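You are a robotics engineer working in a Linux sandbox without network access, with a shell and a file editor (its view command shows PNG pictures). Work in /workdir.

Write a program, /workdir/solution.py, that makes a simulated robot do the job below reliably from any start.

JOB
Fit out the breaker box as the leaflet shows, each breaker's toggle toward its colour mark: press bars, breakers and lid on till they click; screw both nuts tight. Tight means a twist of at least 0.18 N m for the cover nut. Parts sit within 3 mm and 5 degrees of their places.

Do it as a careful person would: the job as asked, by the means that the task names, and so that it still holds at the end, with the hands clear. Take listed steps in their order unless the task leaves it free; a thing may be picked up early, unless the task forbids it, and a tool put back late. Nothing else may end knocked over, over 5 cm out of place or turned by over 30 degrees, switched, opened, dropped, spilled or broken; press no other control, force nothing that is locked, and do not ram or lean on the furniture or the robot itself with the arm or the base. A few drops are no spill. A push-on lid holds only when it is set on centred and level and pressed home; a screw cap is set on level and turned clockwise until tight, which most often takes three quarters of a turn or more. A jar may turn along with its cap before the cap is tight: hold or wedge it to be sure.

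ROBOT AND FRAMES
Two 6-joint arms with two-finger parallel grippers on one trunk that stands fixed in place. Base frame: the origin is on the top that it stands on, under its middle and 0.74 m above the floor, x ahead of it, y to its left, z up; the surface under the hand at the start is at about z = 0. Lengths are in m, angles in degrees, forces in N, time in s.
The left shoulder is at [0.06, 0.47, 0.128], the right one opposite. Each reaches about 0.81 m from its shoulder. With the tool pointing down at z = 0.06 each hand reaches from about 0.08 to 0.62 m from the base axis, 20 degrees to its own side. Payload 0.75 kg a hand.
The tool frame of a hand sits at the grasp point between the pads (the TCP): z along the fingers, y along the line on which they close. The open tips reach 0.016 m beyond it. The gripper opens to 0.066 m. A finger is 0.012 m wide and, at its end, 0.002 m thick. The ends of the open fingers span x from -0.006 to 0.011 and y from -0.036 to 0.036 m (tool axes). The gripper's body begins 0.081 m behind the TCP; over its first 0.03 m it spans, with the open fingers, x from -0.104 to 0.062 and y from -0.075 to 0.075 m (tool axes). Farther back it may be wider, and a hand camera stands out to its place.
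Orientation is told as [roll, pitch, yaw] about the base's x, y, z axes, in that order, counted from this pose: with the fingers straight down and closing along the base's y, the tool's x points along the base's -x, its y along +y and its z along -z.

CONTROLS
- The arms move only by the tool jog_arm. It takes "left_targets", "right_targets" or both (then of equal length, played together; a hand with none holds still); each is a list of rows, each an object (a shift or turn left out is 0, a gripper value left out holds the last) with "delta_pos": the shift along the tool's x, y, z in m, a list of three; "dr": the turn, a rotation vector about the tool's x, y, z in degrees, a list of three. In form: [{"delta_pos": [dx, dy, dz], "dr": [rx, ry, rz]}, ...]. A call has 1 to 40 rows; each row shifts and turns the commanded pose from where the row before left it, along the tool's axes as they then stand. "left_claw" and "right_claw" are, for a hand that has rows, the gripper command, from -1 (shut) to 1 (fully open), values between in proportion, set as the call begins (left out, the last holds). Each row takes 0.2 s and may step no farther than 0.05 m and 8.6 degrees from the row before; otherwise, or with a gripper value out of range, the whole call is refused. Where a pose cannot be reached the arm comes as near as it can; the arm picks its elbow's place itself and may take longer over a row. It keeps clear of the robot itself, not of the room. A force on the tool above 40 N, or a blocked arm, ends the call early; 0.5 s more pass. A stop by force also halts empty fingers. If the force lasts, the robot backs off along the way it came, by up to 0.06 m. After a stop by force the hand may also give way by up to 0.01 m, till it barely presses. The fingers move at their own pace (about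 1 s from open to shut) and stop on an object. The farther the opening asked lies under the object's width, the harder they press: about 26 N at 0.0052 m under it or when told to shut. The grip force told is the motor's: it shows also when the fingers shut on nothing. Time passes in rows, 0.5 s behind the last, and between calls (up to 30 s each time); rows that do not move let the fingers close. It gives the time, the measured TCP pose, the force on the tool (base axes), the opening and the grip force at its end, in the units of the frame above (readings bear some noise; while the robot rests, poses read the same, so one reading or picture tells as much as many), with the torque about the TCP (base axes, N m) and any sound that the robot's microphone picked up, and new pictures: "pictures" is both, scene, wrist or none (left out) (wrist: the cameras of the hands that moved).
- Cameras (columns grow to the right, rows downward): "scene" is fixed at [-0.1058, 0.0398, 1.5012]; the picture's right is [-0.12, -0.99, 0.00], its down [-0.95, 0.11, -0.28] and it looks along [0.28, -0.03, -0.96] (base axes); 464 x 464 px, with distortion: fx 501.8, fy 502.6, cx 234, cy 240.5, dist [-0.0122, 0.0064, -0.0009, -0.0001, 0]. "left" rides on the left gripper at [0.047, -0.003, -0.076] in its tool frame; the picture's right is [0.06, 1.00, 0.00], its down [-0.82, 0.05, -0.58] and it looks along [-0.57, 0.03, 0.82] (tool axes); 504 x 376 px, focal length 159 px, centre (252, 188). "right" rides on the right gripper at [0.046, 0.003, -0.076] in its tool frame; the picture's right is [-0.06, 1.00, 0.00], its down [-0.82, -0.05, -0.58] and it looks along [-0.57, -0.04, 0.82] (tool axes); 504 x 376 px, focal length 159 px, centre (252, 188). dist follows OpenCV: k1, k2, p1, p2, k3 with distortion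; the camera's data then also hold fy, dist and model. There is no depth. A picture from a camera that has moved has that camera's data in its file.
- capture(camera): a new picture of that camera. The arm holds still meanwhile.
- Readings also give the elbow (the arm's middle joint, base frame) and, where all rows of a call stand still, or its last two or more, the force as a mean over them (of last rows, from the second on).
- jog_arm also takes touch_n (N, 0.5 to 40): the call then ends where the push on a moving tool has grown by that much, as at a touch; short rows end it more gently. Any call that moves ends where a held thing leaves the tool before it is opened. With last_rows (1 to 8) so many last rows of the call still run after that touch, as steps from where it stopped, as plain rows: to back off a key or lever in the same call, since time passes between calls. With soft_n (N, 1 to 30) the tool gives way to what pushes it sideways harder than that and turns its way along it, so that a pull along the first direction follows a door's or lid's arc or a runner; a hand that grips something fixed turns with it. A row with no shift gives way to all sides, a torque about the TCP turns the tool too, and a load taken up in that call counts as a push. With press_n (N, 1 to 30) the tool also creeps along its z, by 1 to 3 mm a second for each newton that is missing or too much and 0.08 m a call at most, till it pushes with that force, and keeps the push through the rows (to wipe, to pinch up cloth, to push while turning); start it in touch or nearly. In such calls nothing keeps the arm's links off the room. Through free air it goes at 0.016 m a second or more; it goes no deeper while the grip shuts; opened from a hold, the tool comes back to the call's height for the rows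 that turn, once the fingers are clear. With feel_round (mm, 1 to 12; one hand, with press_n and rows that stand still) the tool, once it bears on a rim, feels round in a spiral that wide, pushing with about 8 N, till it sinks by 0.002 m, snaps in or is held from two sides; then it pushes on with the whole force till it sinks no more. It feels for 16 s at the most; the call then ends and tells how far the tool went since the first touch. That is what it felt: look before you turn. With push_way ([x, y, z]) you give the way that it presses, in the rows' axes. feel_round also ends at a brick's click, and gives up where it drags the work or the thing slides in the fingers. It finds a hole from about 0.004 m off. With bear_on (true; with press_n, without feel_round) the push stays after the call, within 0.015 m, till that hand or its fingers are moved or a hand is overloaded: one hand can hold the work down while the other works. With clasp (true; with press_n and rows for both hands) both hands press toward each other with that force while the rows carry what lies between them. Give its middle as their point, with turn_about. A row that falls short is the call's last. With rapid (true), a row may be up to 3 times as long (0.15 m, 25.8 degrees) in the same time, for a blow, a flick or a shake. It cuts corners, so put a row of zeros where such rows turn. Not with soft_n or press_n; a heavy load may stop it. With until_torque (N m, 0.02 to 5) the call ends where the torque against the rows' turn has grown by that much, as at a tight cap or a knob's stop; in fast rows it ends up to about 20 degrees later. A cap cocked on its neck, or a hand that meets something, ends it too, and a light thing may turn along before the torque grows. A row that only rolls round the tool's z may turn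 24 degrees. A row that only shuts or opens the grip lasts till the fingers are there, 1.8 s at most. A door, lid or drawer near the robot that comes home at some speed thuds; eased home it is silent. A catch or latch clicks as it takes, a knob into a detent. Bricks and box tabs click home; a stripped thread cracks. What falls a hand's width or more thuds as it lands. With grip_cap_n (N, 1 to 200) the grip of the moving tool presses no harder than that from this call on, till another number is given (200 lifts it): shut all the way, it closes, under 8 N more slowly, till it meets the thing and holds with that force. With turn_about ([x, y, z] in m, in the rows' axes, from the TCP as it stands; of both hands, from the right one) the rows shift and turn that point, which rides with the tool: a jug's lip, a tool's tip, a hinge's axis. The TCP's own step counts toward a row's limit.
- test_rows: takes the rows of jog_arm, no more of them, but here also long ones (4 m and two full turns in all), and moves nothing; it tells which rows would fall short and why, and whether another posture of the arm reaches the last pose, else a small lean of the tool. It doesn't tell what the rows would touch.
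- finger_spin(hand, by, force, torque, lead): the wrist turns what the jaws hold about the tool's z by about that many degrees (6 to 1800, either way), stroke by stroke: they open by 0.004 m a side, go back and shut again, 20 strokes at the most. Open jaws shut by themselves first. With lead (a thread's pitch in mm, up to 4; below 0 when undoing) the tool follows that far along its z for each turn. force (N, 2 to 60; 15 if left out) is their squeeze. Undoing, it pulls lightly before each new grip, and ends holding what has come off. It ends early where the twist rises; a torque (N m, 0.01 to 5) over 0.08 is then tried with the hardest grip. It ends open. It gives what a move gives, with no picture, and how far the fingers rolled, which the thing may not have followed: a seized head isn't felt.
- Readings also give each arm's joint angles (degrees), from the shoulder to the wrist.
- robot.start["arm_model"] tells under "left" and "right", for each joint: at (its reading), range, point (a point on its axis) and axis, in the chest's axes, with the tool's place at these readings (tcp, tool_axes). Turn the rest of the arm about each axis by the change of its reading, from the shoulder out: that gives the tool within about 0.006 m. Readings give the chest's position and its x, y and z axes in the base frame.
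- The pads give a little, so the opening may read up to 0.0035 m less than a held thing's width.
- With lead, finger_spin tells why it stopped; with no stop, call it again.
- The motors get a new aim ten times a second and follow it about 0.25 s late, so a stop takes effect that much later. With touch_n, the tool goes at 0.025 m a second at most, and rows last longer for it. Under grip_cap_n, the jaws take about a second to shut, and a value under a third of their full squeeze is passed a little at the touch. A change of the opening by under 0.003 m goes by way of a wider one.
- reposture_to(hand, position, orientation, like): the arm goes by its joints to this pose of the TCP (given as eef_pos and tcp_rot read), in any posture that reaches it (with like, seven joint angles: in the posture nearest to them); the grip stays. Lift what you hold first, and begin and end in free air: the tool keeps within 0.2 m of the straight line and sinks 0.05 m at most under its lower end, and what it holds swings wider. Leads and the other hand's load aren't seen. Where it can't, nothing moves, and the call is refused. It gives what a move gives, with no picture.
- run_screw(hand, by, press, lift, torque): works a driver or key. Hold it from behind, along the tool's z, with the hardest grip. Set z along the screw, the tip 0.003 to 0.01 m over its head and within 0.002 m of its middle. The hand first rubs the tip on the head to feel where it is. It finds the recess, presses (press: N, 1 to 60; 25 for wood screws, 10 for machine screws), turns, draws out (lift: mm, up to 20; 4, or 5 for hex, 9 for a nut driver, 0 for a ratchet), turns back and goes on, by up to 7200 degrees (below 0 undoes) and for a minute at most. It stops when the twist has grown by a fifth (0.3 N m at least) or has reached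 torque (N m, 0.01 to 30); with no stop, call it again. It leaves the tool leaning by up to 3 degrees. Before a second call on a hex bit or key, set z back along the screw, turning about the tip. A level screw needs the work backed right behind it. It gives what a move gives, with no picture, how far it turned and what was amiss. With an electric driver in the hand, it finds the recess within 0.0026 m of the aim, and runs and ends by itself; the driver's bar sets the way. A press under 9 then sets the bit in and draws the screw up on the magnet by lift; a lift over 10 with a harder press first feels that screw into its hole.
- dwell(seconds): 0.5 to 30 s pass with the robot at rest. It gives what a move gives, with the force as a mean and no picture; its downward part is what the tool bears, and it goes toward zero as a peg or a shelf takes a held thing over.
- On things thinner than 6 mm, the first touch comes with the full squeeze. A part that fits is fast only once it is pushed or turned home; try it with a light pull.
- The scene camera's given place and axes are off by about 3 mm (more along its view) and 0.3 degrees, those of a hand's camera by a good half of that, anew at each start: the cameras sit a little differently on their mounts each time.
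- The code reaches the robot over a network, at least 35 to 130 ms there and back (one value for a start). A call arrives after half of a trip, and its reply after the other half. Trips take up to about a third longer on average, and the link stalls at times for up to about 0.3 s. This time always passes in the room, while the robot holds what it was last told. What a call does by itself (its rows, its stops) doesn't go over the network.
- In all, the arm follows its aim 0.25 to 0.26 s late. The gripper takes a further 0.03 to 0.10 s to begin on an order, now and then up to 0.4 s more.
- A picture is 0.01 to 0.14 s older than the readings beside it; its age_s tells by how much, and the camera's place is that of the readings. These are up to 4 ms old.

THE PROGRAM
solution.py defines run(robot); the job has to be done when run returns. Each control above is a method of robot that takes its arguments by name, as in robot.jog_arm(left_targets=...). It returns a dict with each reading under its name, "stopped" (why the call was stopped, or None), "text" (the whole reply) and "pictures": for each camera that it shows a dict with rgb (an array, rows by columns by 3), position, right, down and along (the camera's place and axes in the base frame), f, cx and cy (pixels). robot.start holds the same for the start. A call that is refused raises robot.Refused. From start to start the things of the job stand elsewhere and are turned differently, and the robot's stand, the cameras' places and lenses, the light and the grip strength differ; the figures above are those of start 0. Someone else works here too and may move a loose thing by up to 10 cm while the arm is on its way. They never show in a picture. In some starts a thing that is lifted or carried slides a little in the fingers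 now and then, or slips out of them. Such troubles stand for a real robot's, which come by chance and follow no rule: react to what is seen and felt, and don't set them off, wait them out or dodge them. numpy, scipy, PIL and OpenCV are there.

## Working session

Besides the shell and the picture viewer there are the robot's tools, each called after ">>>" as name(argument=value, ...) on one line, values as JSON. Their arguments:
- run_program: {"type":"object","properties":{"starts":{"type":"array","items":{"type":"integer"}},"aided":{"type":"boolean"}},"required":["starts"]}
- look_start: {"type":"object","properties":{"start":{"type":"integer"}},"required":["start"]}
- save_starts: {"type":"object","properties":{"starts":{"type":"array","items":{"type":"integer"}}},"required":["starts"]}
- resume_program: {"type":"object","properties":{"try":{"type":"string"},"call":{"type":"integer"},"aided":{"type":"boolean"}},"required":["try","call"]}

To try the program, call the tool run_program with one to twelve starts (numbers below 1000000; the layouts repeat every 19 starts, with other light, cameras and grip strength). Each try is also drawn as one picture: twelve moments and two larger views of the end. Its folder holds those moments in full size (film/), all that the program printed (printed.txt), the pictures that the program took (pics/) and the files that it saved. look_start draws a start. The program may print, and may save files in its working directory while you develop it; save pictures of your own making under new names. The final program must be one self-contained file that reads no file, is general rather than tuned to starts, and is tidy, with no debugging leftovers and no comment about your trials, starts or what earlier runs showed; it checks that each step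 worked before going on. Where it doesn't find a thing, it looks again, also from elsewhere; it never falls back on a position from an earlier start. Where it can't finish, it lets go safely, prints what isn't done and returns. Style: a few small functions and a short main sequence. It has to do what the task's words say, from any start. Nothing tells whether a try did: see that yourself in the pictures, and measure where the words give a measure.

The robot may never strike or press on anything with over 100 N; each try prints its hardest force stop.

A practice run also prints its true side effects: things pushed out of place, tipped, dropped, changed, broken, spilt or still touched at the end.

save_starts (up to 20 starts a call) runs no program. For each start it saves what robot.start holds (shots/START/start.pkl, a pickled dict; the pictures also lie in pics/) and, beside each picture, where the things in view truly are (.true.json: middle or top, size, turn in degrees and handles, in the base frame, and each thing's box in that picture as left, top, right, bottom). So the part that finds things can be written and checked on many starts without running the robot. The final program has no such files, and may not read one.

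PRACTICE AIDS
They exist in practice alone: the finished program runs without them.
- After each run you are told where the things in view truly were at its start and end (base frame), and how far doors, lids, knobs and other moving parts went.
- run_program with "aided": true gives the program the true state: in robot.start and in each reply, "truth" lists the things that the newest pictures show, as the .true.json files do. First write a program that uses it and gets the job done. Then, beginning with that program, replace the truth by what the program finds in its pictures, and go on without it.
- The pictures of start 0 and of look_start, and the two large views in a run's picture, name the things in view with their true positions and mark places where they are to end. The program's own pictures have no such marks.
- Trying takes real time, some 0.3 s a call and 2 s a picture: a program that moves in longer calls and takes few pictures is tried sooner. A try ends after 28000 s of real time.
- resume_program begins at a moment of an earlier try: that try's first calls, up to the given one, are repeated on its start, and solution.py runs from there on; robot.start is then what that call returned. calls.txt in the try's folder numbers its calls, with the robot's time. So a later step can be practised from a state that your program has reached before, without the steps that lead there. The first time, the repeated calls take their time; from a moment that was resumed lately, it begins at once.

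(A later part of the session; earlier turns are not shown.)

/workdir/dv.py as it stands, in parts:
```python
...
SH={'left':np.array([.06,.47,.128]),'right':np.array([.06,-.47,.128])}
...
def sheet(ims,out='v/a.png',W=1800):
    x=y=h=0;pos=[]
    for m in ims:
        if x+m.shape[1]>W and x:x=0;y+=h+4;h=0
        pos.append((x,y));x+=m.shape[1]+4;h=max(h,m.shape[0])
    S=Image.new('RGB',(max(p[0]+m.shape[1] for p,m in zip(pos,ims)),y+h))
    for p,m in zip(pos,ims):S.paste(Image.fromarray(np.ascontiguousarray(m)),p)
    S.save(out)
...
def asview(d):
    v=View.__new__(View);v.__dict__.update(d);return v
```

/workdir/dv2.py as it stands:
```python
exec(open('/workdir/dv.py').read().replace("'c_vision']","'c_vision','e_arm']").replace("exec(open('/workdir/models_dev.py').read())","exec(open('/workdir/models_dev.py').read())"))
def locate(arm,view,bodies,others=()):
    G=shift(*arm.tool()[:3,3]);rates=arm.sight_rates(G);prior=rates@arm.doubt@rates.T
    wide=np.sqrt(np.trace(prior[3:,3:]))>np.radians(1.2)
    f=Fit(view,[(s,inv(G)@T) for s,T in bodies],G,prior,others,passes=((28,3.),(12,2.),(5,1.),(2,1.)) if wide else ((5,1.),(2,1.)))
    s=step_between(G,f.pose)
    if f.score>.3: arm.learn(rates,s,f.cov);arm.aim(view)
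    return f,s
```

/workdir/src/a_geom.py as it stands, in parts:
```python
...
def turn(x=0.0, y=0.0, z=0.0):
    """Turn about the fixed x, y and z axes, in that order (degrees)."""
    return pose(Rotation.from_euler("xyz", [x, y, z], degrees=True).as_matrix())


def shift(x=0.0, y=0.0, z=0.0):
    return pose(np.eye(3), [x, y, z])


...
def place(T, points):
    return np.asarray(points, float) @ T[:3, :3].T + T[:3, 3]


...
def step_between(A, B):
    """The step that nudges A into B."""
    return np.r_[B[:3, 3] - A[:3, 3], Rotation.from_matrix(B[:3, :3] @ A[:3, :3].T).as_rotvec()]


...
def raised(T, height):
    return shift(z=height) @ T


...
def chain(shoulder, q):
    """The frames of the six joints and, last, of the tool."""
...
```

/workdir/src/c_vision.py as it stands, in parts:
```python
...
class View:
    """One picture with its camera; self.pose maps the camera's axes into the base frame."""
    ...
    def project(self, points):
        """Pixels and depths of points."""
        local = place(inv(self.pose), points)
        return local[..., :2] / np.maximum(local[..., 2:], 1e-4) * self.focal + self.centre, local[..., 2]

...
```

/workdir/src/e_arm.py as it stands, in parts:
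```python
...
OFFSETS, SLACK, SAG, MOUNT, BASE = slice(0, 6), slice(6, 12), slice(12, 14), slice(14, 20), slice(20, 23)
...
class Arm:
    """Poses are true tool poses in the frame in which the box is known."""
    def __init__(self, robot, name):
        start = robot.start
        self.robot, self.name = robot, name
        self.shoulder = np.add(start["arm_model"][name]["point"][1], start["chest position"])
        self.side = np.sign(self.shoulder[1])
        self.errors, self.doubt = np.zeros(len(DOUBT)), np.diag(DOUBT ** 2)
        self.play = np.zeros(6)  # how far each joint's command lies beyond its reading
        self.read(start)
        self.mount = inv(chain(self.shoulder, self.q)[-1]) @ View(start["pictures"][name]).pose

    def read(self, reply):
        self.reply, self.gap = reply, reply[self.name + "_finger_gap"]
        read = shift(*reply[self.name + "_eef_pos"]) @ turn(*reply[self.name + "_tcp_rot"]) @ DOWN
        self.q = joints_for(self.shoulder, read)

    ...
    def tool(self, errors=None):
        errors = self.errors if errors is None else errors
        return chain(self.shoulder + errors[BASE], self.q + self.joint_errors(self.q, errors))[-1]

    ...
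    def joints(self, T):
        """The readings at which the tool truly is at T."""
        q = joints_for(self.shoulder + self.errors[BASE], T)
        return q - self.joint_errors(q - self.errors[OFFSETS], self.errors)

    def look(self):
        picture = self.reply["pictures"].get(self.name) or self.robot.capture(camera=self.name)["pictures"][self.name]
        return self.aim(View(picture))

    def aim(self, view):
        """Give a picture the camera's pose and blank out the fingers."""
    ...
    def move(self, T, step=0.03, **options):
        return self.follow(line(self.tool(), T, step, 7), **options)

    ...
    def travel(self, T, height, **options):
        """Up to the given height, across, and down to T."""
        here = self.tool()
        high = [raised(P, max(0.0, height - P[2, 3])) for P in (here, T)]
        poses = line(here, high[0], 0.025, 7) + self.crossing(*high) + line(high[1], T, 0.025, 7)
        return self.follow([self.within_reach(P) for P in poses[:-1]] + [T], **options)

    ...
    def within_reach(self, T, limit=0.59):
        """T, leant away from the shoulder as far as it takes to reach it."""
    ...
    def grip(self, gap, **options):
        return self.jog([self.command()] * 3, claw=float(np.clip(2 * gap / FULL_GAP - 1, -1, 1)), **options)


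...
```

View /workdir/v/a.png

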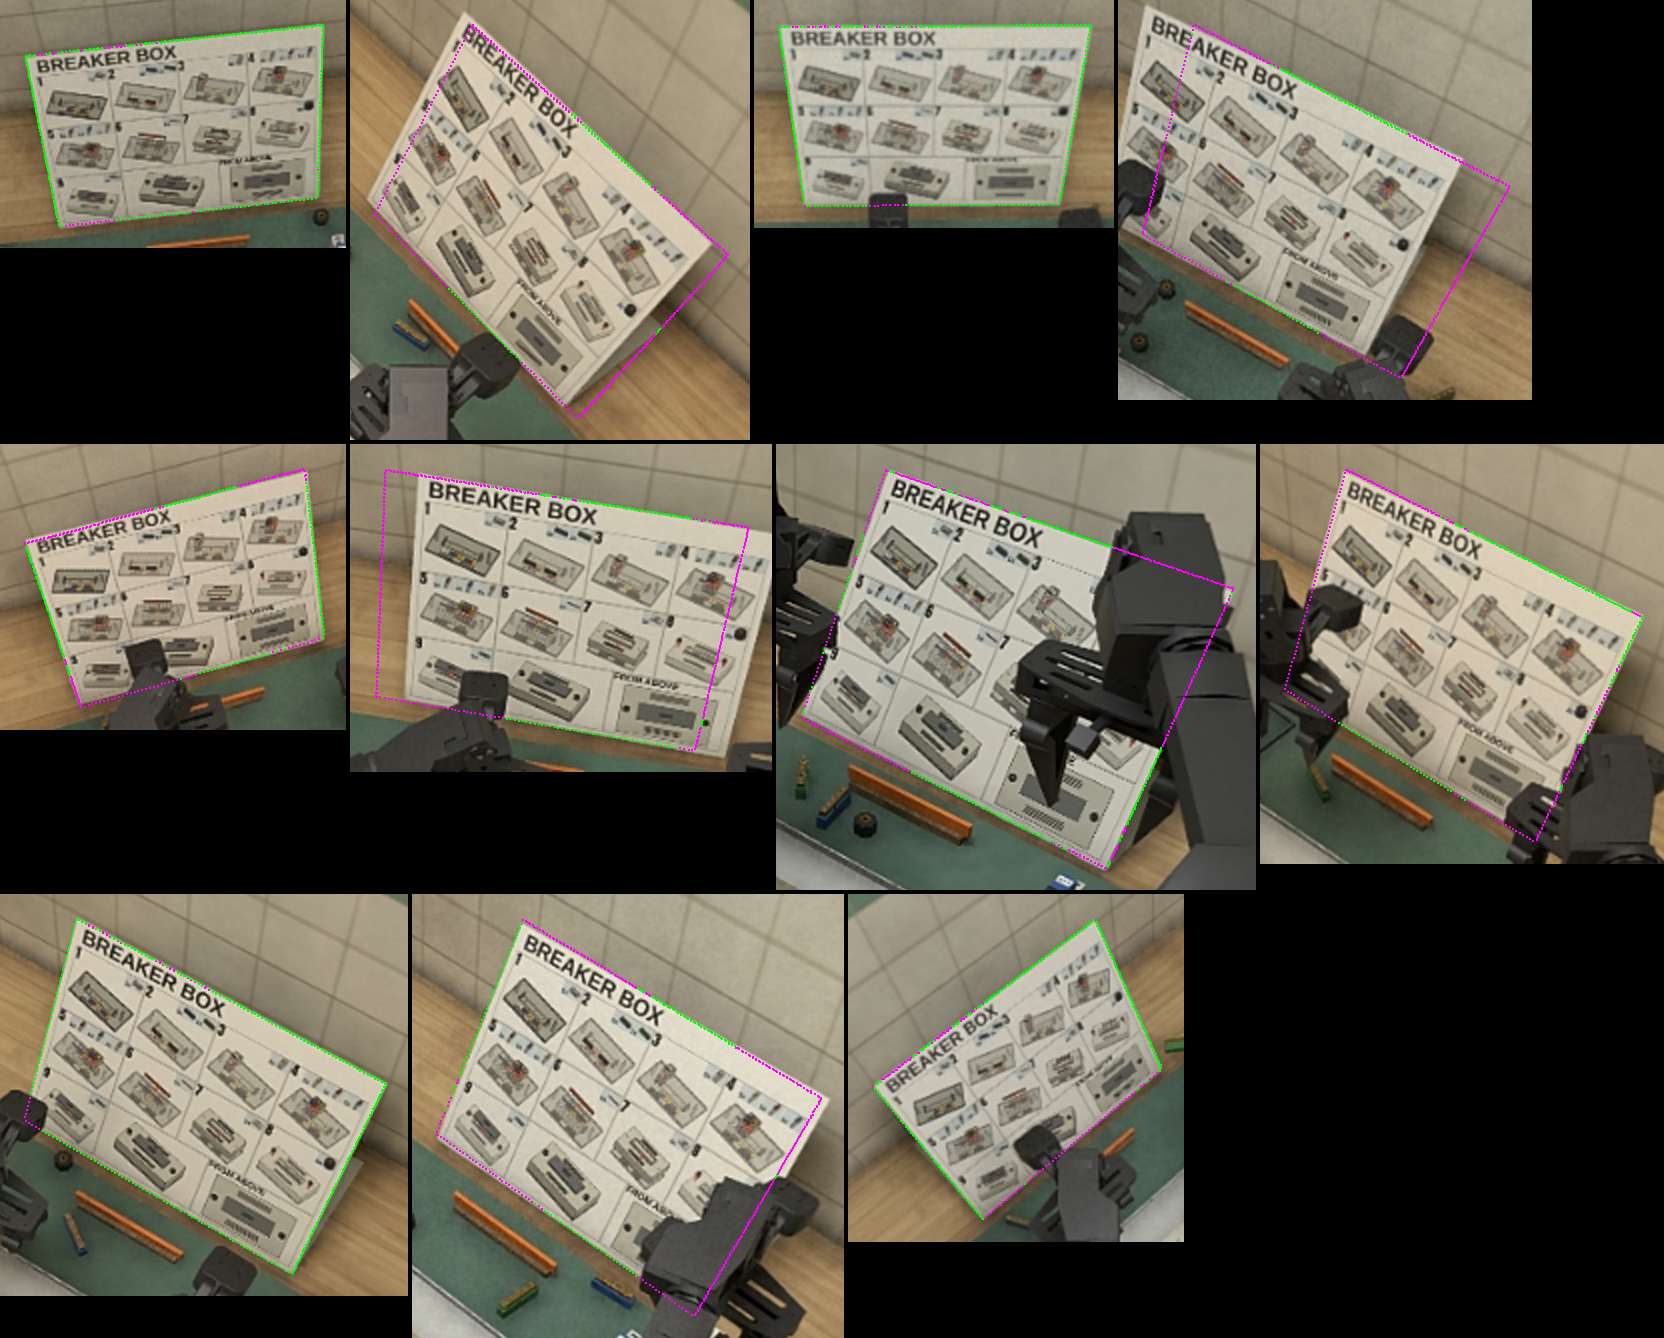

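```bash
cd /workdir && python3 - <<'EOF'
s=open('src/e_arm.py').read()
s=s.replace('''        self.read(start)
        self.mount = inv(chain(self.shoulder, self.q)[-1]) @ View(start["pictures"][name]).pose
''','''        self.mount = shift(46.5 * MM, -2.9 * MM * self.side, -75.4 * MM) @ turn(-35.1, 0, 90 - 3.45 * self.side)
        self.read(start)
''')
open('src/e_arm.py','w').write(s)
s=open('dv2.py').read().replace(""".replace("'c_vision']","'c_vision','e_arm']")""",""".replace("'d_shapes']","'d_shapes','e_arm']")""")
open('dv2.py','w').write(s)
EOF
cat > solution.py <<'EOF'
exec(open('/workdir/dv2.py').read())
def run(robot):
    arms={h:Arm(robot,h) for h in SH};log=[];slog=[]
    truth={t['name']:t for t in robot.start['truth']};c=truth['busbar comb']['centre'];B=shift(c[0]-.195,c[1],.009)
    def view(h,c,az,tilt,dist,side=0):
        a=arms[h];T=shift(*c)@turn(z=az)@turn(x=side)@turn(y=-tilt)@DOWN@shift(-.025,0,-dist)
        r=a.travel(a.within_reach(T),.16);v=a.look()
        f,s=locate(a,v,[(BOX,B),(BOARD,B)]);print(h,'score %.2f innov %s %s mount %s'%(f.score,s[:3]*1e3,np.degrees(s[3:]),a.errors[MOUNT][:3]*1e3))
    c=B[:3,3]+[0,0,.01];h='left'
    arms['right'].travel(shift(.25,-.45,.2)@DOWN,.2)
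    for az,tilt,side in [(0,0,-10),(-90,20,0),(80,-25,0),(0,25,-20)]: view(h,c,az,tilt,.11,side)
    arms[h].travel(shift(.25,.3,.2)@DOWN,.2);h='right'
    for az,tilt,side in [(0,0,10),(90,20,0),(-80,-25,0),(0,25,20)]: view(h,c,az,tilt,.11,side)
    L,R=arms['left'],arms['right']
    R.travel(shift(.3,-.1,.14)@DOWN,.15)
    L.travel(shift(.3,.1,.24)@turn(z=-90)@turn(y=-55)@DOWN,.24)
    for yaw,gap in((0,.066),(90,.066),(90,.012),(45,.03),(-90,.045)):
        R.travel(shift(.3,-.1,.14)@turn(z=yaw)@DOWN,.14);R.grip(gap);R.grip(gap)
        v=L.aim(View(robot.capture(camera='left')['pictures']['left']));w=R.look()
        log.append(dict(v=v.__dict__,w=w.__dict__,tool=R.tool(),gap=R.gap))
    L.travel(shift(.25,.4,.2)@DOWN,.24)
    rng=np.random.default_rng(1)
    for k,P in enumerate([shift(.3,-.1,.13)@turn(z=90)@DOWN,shift(.3,.08,.13)@turn(z=90)@turn(y=-25)@DOWN,shift(.28,-.35,.13)@DOWN]):
        R.travel(P,.15)
        for n in range(6):
            T=shift(*rng.normal(0,.002,3))@P
            if n%2: T=raised(T,-.015)
            for t in range(4):
                q0,want,play=R.q,R.joints(T)-R.q,R.play
                R.move(T);e=step_between(T,R.tool())
                print(k,n,t,'want',np.degrees(want),'miss',np.degrees(R.q-q0-want),'e',(e[:3]*1e3).round(1))
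                slog.append((k,n,t,q0,want,play,R.q,R.play))
    pickle.dump((log,slog),open('log.pkl','wb'))
EOF
```

```text
(no output)
```

>>> run_program(starts=[2], aided=true)

```text
start 2: the program ran to its end; ended at 147 s after 121 calls; force stops 0; side effects: none; picture: runs/008_start2/film.png
truly, at the start (base frame, m): busbar comb middle [0.51, 0.025, 0.024], turned -90.0 degrees; breaker box cover middle [0.362, 0.44, 0.045], turned 177.0 degrees; earth terminal bar middle [0.482, -0.043, 0.021], turned 92.0 degrees; neutral terminal bar middle [0.532, 0.156, 0.021], turned -18.0 degrees; main breaker block middle [0.504, -0.408, 0.046], turned -43.0 degrees; twenty amp breaker middle [0.445, -0.19, 0.046], turned -90.0 degrees; ten amp breaker middle [0.3, -0.31, 0.046], turned -90.0 degrees; sixteen amp breaker middle [0.3, -0.19, 0.046], turned -90.0 degrees; sixteen amp breaker middle [0.445, -0.31, 0.046], turned -90.0 degrees; twenty amp breaker middle [0.3, -0.37, 0.046], turned -90.0 degrees; ten amp breaker middle [0.445, -0.25, 0.046], turned -90.0 degrees; sixteen amp breaker middle [0.3, -0.25, 0.046], turned -90.0 degrees; cover nut middle [0.507, 0.203, 0.019], turned -90.0 degrees; cover nut middle [0.48, -0.149, 0.019], turned 41.0 degrees; window lid middle [0.375, 0.237, 0.021], turned 0.0 degrees; breaker box back middle [0.315, 0.025, 0.052], turned -90.0 degrees
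truly, at the end (base frame, m): busbar comb middle [0.51, 0.025, 0.024], turned -90.0 degrees; breaker box cover middle [0.362, 0.44, 0.045], turned 177.0 degrees; earth terminal bar middle [0.482, -0.043, 0.021], turned 92.0 degrees; neutral terminal bar middle [0.532, 0.156, 0.021], turned -18.0 degrees; main breaker block middle [0.504, -0.408, 0.046], turned -43.0 degrees; twenty amp breaker middle [0.445, -0.19, 0.046], turned -90.0 degrees; ten amp breaker middle [0.3, -0.31, 0.046], turned -90.0 degrees; sixteen amp breaker middle [0.3, -0.19, 0.046], turned -90.0 degrees; sixteen amp breaker middle [0.445, -0.31, 0.046], turned -90.0 degrees; twenty amp breaker middle [0.3, -0.37, 0.046], turned -90.0 degrees; ten amp breaker middle [0.445, -0.25, 0.046], turned -90.0 degrees; sixteen amp breaker middle [0.3, -0.25, 0.046], turned -90.0 degrees; cover nut middle [0.507, 0.203, 0.019], turned -90.0 degrees; cover nut middle [0.48, -0.149, 0.019], turned 41.0 degrees; window lid middle [0.375, 0.237, 0.021], turned 0.0 degrees; breaker box back middle [0.315, 0.025, 0.052], turned -90.0 degrees
] miss [ 0.04  0.11  0.01 -0.33  0.07  0.09] e [ 0.2 -0.9 -0.5]
2 0 2 want [-0.04 -0.11 -0.01  0.33 -0.07 -0.09] miss [-0.08 -0.12 -0.13 -0.16  0.12 -0.19] e [ 0.7 -0.6  1.1]
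2 0 3 want [ 0.08  0.12  0.13  0.16 -0.12  0.19] miss [-0.08 -0.11  0.27  0.2   0.09 -0.02] e [-1.7 -0.5 -0.8]
2 1 0 want [ 0.12  1.72  1.76 -0.2  -3.71  0.06] miss [-0.12 -0.36 -0.08  0.08  0.43 -0.1 ] e [-0.7 -0.7  1.9]
2 1 1 want [ 0.12  0.36  0.08 -0.08 -0.43  0.1 ] miss [-0.04 -0.06  0.17  0.03 -0.22 -0.02] e [-0.1 -0.2 -0.6]
2 1 2 want [ 0.04  0.06 -0.17 -0.03  0.22  0.02] miss [ 0.11  0.14 -0.26 -0.13 -0.03  0.2 ] e [1.3 0.7 0.6]
2 1 3 want [-0.11 -0.14  0.26  0.13  0.03 -0.2 ] miss [ 0.02  0.1   0.04 -0.11 -0.06  0.1 ] e [ 0.1 -0.3 -0.6]
2 2 0 want [ 0.14 -1.38 -2.24  0.11  3.54  0.06] miss [-0.01  0.38  0.07  0.06 -0.25 -0.1 ] e [ 0.4  0.4 -2. ]
2 2 1 want [ 0.01 -0.38 -0.07 -0.06  0.25  0.1 ] miss [ 0.16 -0.09 -0.09  0.01 -0.06  0.08] e [0.3 1.  0.9]
2 2 2 want [-0.16  0.09  0.09 -0.01  0.06 -0.08] miss [-0.02 -0.1   0.35  0.02  0.09 -0.09] e [-1.9 -1.  -1.3]
2 2 3 want [ 0.02  0.1  -0.35 -0.02 -0.09  0.09] miss [-0.28 -0.15  0.15  0.01  0.12 -0.35] e [-0.5 -1.6 -0.1]
2 3 0 want [ 0.65  1.63  1.79 -0.01 -3.55  0.72] miss [-0.44 -0.95  0.19  0.12  0.24 -0.35] e [-0.8 -2.1  3.1]
2 3 1 want [ 0.44  0.95 -0.19 -0.12 -0.24  0.35] miss [ 0.22  0.09 -0.    0.01  0.    0.36] e [-0.5  0.9 -0.4]
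2 3 2 want [-0.22 -0.09  0.   -0.01 -0.   -0.36] miss [ 0.22  0.17 -0.12 -0.06 -0.25  0.27] e [ 1.   1.4 -0.1]
2 3 3 want [-0.22 -0.17  0.12  0.06  0.25 -0.27] miss [ 0.29  0.12 -0.07 -0.14  0.01  0.38] e [-0.1  0.9 -0.2]
2 4 0 want [-0.05 -1.09 -2.5   0.14  3.52 -0.15] miss [ 0.    0.66 -0.19  0.11  0.03 -0.3 ] e [ 0.6  0.8 -1.9]
2 4 1 want [-0.   -0.66  0.19 -0.11 -0.03  0.3 ] miss [ 0.01  0.22 -0.1  -0.21  0.09  0.12] e [ 0.5 -0.4 -0.4]
2 4 2 want [-0.01 -0.22  0.1   0.21 -0.09 -0.12] miss [ 0.02 -0.04  0.15 -0.23 -0.13  0.13] e [ 0.  -0.7 -0.6]
2 4 3 want [-0.02  0.04 -0.15  0.23  0.13 -0.13] miss [-0.05 -0.03  0.13  0.25 -0.15 -0.11] e [-0.4  0.5 -0.5]
2 5 0 want [ 0.3   0.81  2.6  -0.25 -3.36  0.36] miss [ 0.14 -0.65  0.03  0.15  0.16  0.02] e [-1.   0.7  2.6]
2 5 1 want [-0.14  0.65 -0.03 -0.15 -0.16 -0.02] miss [-0.02 -0.08  0.19  0.14 -0.2  -0.14] e [-0.5  0.2 -0.5]
2 5 2 want [ 0.02  0.08 -0.19 -0.14  0.2   0.14] miss [-0.12  0.18 -0.01  0.05 -0.21 -0.2 ] e [ 0.8  0.1 -0.7]
2 5 3 want [ 0.12 -0.18  0.01 -0.05  0.21  0.2 ] miss [-0.18  0.16 -0.06  0.11 -0.06 -0.28] e [ 0.6 -0.1 -0.4]
```

```bash
cd /workdir && cat runs/008_start2/printed.txt | head -60; cat > t11.py <<'EOF'
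exec(open('dv2.py').read())
log,slog=pickle.load(open('runs/008_start2/log.pkl','rb'))
ims=[]
for e in log:
    v=asview(e['v']);S=3;im=cv2.resize((v.rgb/255)**.6*255,None,fx=S,fy=S,interpolation=cv2.INTER_CUBIC).clip(0,255).astype(np.uint8)
    pts=[np.concatenate([(p+[0,e['gap']/2,0])*[1,s,1] for s in(1,-1) for p in (FINGER,KNUCKLE)]),MM*np.array([(x,y,z) for x in(-104,62) for y in(-75,75) for z in(-81,-111)])]
    for P,c in zip(pts,((0,255,0),(255,0,0))):
        for a,b in (v.project(place(e['tool'],P))[0]+.5)*S: cv2.circle(im,(int(a),int(b)),2,c,-1)
    ims.append(im[::-1,::-1][150:950,350:1150])
sheet(ims[:4],W=1700)
ims=[]
for e in log[1:]:
    w=asview(e['w']);im=((w.rgb/255)**.6*255).astype(np.uint8);m=(w.hidden>0).astype(np.uint8);im[(m-cv2.erode(m,np.ones((3,3))))>0]=(0,255,0);ims.append(im[::-1,::-1])
sheet(ims,'v/b.png',W=1100)
EOF
python3 t11.py
```

```text
left score 0.57 innov [-5.69 -3.28  3.72] [-2.83  0.28 -3.  ] mount [-0.04 -0.19 -0.04]
left score 0.62 innov [ 1.55  2.09 -1.29] [ 0.25 -0.43 -0.01] mount [-1.38 -0.04  0.05]
left score 0.61 innov [ 0.98 -1.78  0.65] [-0.01 -0.15 -0.02] mount [-2.11  0.09 -0.49]
left score 0.63 innov [ 0.11 -0.77  0.7 ] [-0.02 -0.1   0.04] mount [-2.09  0.18 -0.51]
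right score 0.61 innov [-2.5   3.26  2.55] [ 2.21  0.87 -2.79] mount [-0.09  0.08 -0.04]
right score 0.64 innov [-0.31 -0.45 -0.11] [ 0.03 -0.15 -0.03] mount [-0.1  -0.25 -0.02]
right score 0.64 innov [ 0.02  0.38 -0.14] [0.05 0.22 0.07] mount [-0.14 -0.28 -0.27]
right score 0.68 innov [0.09 0.17 0.57] [-0.06 -0.06 -0.04] mount [-0.1  -0.36 -0.21]
0 0 0 want [ 0.01  0.13 -0.41  0.23 -0.1   0.04] miss [-0.05  0.44 -0.37  0.05 -0.35 -0.15] e [ 1.8  2.3 -1.5]
0 0 1 want [ 0.05 -0.44  0.37 -0.05  0.35  0.15] miss [-0.04  0.52 -0.24  0.03  0.25  0.07] e [ 0.3  0.1 -2.7]
0 0 2 want [ 0.04 -0.52  0.24 -0.03 -0.25 -0.07] miss [-0.05  0.23  0.13 -0.04 -0.11 -0.03] e [ 0.3 -0.5 -2.4]
0 0 3 want [ 0.05 -0.23 -0.13  0.04  0.11  0.03] miss [-0.03 -0.16  0.15  0.04 -0.26 -0.02] e [0.2 0.1 0.5]
0 1 0 want [ 0.41  0.56  2.17 -0.04 -2.45  0.4 ] miss [ 0.09 -0.51  0.1  -0.08 -0.07  0.07] e [-0.4  0.1  3.4]
0 1 1 want [-0.09  0.51 -0.1   0.08  0.07 -0.07] miss [ 0.08 -0.09  0.18 -0.   -0.29  0.03] e [-0.4  0.5 -0.2]
0 1 2 want [-0.08  0.09 -0.18  0.    0.29 -0.03] miss [ 0.01  0.21 -0.24  0.13  0.01 -0.08] e [ 0.2  1.2 -0.4]
0 1 3 want [-0.01 -0.21  0.24 -0.13 -0.01  0.08] miss [-0.04  0.21 -0.07 -0.18  0.13  0.36] e [ 0.7 -0.6 -1.2]
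0 2 0 want [-0.17 -0.86 -1.88  0.18  2.46 -0.58] miss [ 0.04  0.06  0.1  -0.03 -0.12 -0.04] e [-0.2  0.1 -0.9]
0 2 1 want [-0.04 -0.06 -0.1   0.03  0.12  0.04] miss [-0.12 -0.03 -0.16  0.2   0.23 -0.05] e [ 0.2 -0.2  1.1]
0 2 2 want [ 0.12  0.03  0.16 -0.2  -0.23  0.05] miss [-0.11 -0.02  0.26  0.19  0.02 -0.05] e [-0.5 -1.2 -1.2]
0 2 3 want [ 0.11  0.02 -0.26 -0.19 -0.02  0.05] miss [-0.01 -0.03 -0.03 -0.07 -0.05  0.03] e [0.4 0.1 0.4]
0 3 0 want [-0.26  0.72  1.87  0.07 -2.48 -0.29] miss [ 0.24 -0.31  0.09 -0.1   0.2   0.23] e [-1.8 -0.1  1.9]
0 3 1 want [-0.24  0.31 -0.09  0.1  -0.2  -0.23] miss [-0.07  0.11  0.02 -0.14 -0.06 -0.08] e [ 0.9 -0.5 -1. ]
0 3 2 want [ 0.07 -0.11 -0.02  0.14  0.06  0.08] miss [-0.08  0.12 -0.19  0.19 -0.01 -0.09] e [0.5 0.8 0.1]
0 3 3 want [ 0.08 -0.12  0.19 -0.19  0.01  0.09] miss [ 0.05  0.17  0.16 -0.21  0.04  0.06] e [-0.3 -1.  -2.1]
0 4 0 want [ 0.15 -1.07 -1.37  0.21  2.06  0.14] miss [-0.03  0.13 -0.11  0.03 -0.08 -0.04] e [ 0.6  0.6 -0.4]
0 4 1 want [ 0.03 -0.13  0.11 -0.03  0.08  0.04] miss [ 0.04 -0.04 -0.19 -0.03  0.26 -0.04] e [-0.2  0.1  1.3]
0 4 2 want [-0.04  0.04  0.19  0.03 -0.26  0.04] miss [ 0.01 -0.07  0.35  0.24 -0.1   0.04] e [-1.4 -0.6 -1.2]
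0 4 3 want [-0.01  0.07 -0.35 -0.24  0.1  -0.04] miss [ 0.03 -0.1   0.15 -0.06 -0.16  0.05] e [-0.1 -0.1 -0. ]
0 5 0 want [-0.3   1.14  1.16  0.06 -2.2  -0.32] miss [-0.16 -0.18  0.08  0.06  0.06 -0.23] e [ 0.6 -1.   1. ]
0 5 1 want [ 0.16  0.18 -0.08 -0.06 -0.06  0.23] miss [ 0.01  0.14 -0.07 -0.09 -0.08 -0.02] e [ 0.5  0.4 -0.7]
0 5 2 want [-0.01 -0.14  0.07  0.09  0.08  0.02] miss [ 0.    0.16 -0.07 -0.07  0.02  0.46] e [ 0.3  0.1 -0.9]
0 5 3 want [-0.   -0.16  0.07  0.07 -0.02 -0.46] miss [0.   0.03 0.14 0.04 0.01 0.03] e [-0.5 -0.5 -0.9]
1 0 0 want [ 0.06 -0.23  0.77  0.04 -0.78 -0.16] miss [-0.04  0.23 -0.13  0.13 -0.03 -0.4 ] e [ 0.3  0.5 -1.4]
1 0 1 want [ 0.04 -0.23  0.13 -0.13  0.03  0.4 ] miss [ 0.17  0.15  0.01 -0.51 -0.17  0.36] e [-0.   0.4 -1.7]
1 0 2 want [-0.17 -0.15 -0.01  0.51  0.17 -0.36] miss [ 0.09 -0.27  0.32 -0.18 -0.13  0.14] e [-0.7 -0.6  0.8]
1 0 3 want [-0.09  0.27 -0.32  0.18  0.13 -0.14] miss [-0.22 -0.21  0.04  0.69  0.18 -0.7 ] e [-0.1 -0.6  2.1]
1 1 0 want [ 0.28  1.35  0.46 -0.52 -1.8   0.35] miss [-0.11 -0.11  0.01 -0.08  0.3  -0.08] e [ 0.7 -1.4  0.7]
1 1 1 want [ 0.11  0.11 -0.01  0.08 -0.3   0.08] miss [ 0.06  0.1   0.18 -0.07 -0.34  0.33] e [-0.1  0.4 -1.8]
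1 1 2 want [-0.06 -0.1  -0.18  0.07  0.34 -0.33] miss [ 0.06  0.14 -0.41 -0.17 -0.02 -0.04] e [0.6 1.4 1.2]
1 1 3 want [-0.06 -0.14  0.41  0.17  0.02  0.04] miss [ 0.01  0.14  0.4   0.28 -0.21 -0.12] e [-1.1 -0.4 -3.6]
1 2 0 want [ 0.15 -2.4   1.09 -0.44  0.92  0.49] miss [-0.07  0.09  0.1   0.41 -0.01 -0.08] e [-0.5 -0.  -1.3]
1 2 1 want [ 0.07 -0.09 -0.1  -0.41  0.01  0.08] miss [ 0.14  0.01 -0.14 -0.42  0.17  0.33] e [-0.3 -0.   0.4]
1 2 2 want [-0.14 -0.01  0.14  0.42 -0.17 -0.33] miss [ 0.07 -0.02  0.03 -0.11  0.05  0.08] e [-0.5 -0.1 -0.1]
1 2 3 want [-0.07  0.02 -0.03  0.11 -0.05 -0.08] miss [ 0.06 -0.11  0.19 -0.09 -0.24  0.04] e [-0.2  0.1  0.1]
1 3 0 want [-0.3   1.93 -0.61  0.36 -1.07 -0.66] miss [-0.09 -0.27 -0.05  0.13 -0.18 -0.25] e [0.9 0.5 3.4]
1 3 1 want [ 0.09  0.27  0.05 -0.13  0.18  0.25] miss [-0.03  0.09 -0.32 -0.16 -0.06 -0.06] e [1.4 0.9 1.1]
1 3 2 want [ 0.03 -0.09  0.32  0.16  0.06  0.06] miss [ 0.01  0.12  0.31  0.11  0.06 -0.1 ] e [-1.1 -1.  -3.2]
1 3 3 want [-0.01 -0.12 -0.31 -0.11 -0.06  0.1 ] miss [ 0.15  0.03 -0.25 -0.21 -0.01  0.57] e [-0.4  1.2  1.1]
1 4 0 want [-0.78 -0.44 -1.7   0.18  2.45 -0.68] miss [-0.01  0.17  0.03 -0.04 -0.2  -0.13] e [ 0.6  0.3 -1.7]
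1 4 1 want [ 0.01 -0.17 -0.03  0.04  0.2   0.13] miss [-0.12  0.1  -0.56 -0.01  0.48  0.35] e [1.2 0.  2. ]
1 4 2 want [ 0.12 -0.1   0.56  0.01 -0.48 -0.35] miss [-0.03 -0.08  0.17  0.   -0.08 -0.05] e [ 0.1 -0.5 -0.2]
1 4 3 want [ 0.03  0.08 -0.17 -0.    0.08  0.05] miss [-0.01 -0.16  0.16  0.14  0.08  0.01] e [-0.7 -0.6  0.6]
1 5 0 want [ 0.2   1.26  0.4  -0.02 -1.74 -0.21] miss [-0.09 -0.46 -0.03  0.01  0.16  0.05] e [ 0.6 -0.7  4.7]
1 5 1 want [ 0.09  0.46  0.03 -0.01 -0.16 -0.05] miss [-0.04  0.13  0.09  0.21 -0.12 -0.33] e [-0.1  0.1 -1.7]
1 5 2 want [ 0.04 -0.13 -0.09 -0.21  0.12  0.33] miss [ 0.11  0.13 -0.14 -0.16  0.17 -0.04] e [-0.7  0.2 -0.7]
1 5 3 want [-0.11 -0.13  0.14  0.16 -0.17  0.04] miss [ 0.15  0.04  0.37 -0.1  -0.36  0.14] e [-1.2  0.2 -2.4]
2 0 0 want [-0.39 -0.37 -0.46 -0.75  0.91 -0.33] miss [-0.27  0.4   0.47  0.13 -0.57 -0.4 ] e [-0.1 -0.9 -4. ]
2 0 1 want [ 0.27 -0.4  -0.47 -0.13  0.57  0.4 ] miss [ 0.04  0.11  0.01 -0.33  0.07  0.09] e [ 0.2 -0.9 -0.5]
2 0 2 want [-0.04 -0.11 -0.01  0.33 -0.07 -0.09] miss [-0.08 -0.12 -0.13 -0.16  0.12 -0.19] e [ 0.7 -0.6  1.1]
2 0 3 want [ 0.08  0.12  0.13  0.16 -0.12  0.19] miss [-0.08 -0.11  0.27  0.2   0.09 -0.02] e [-1.7 -0.5 -0.8]
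```

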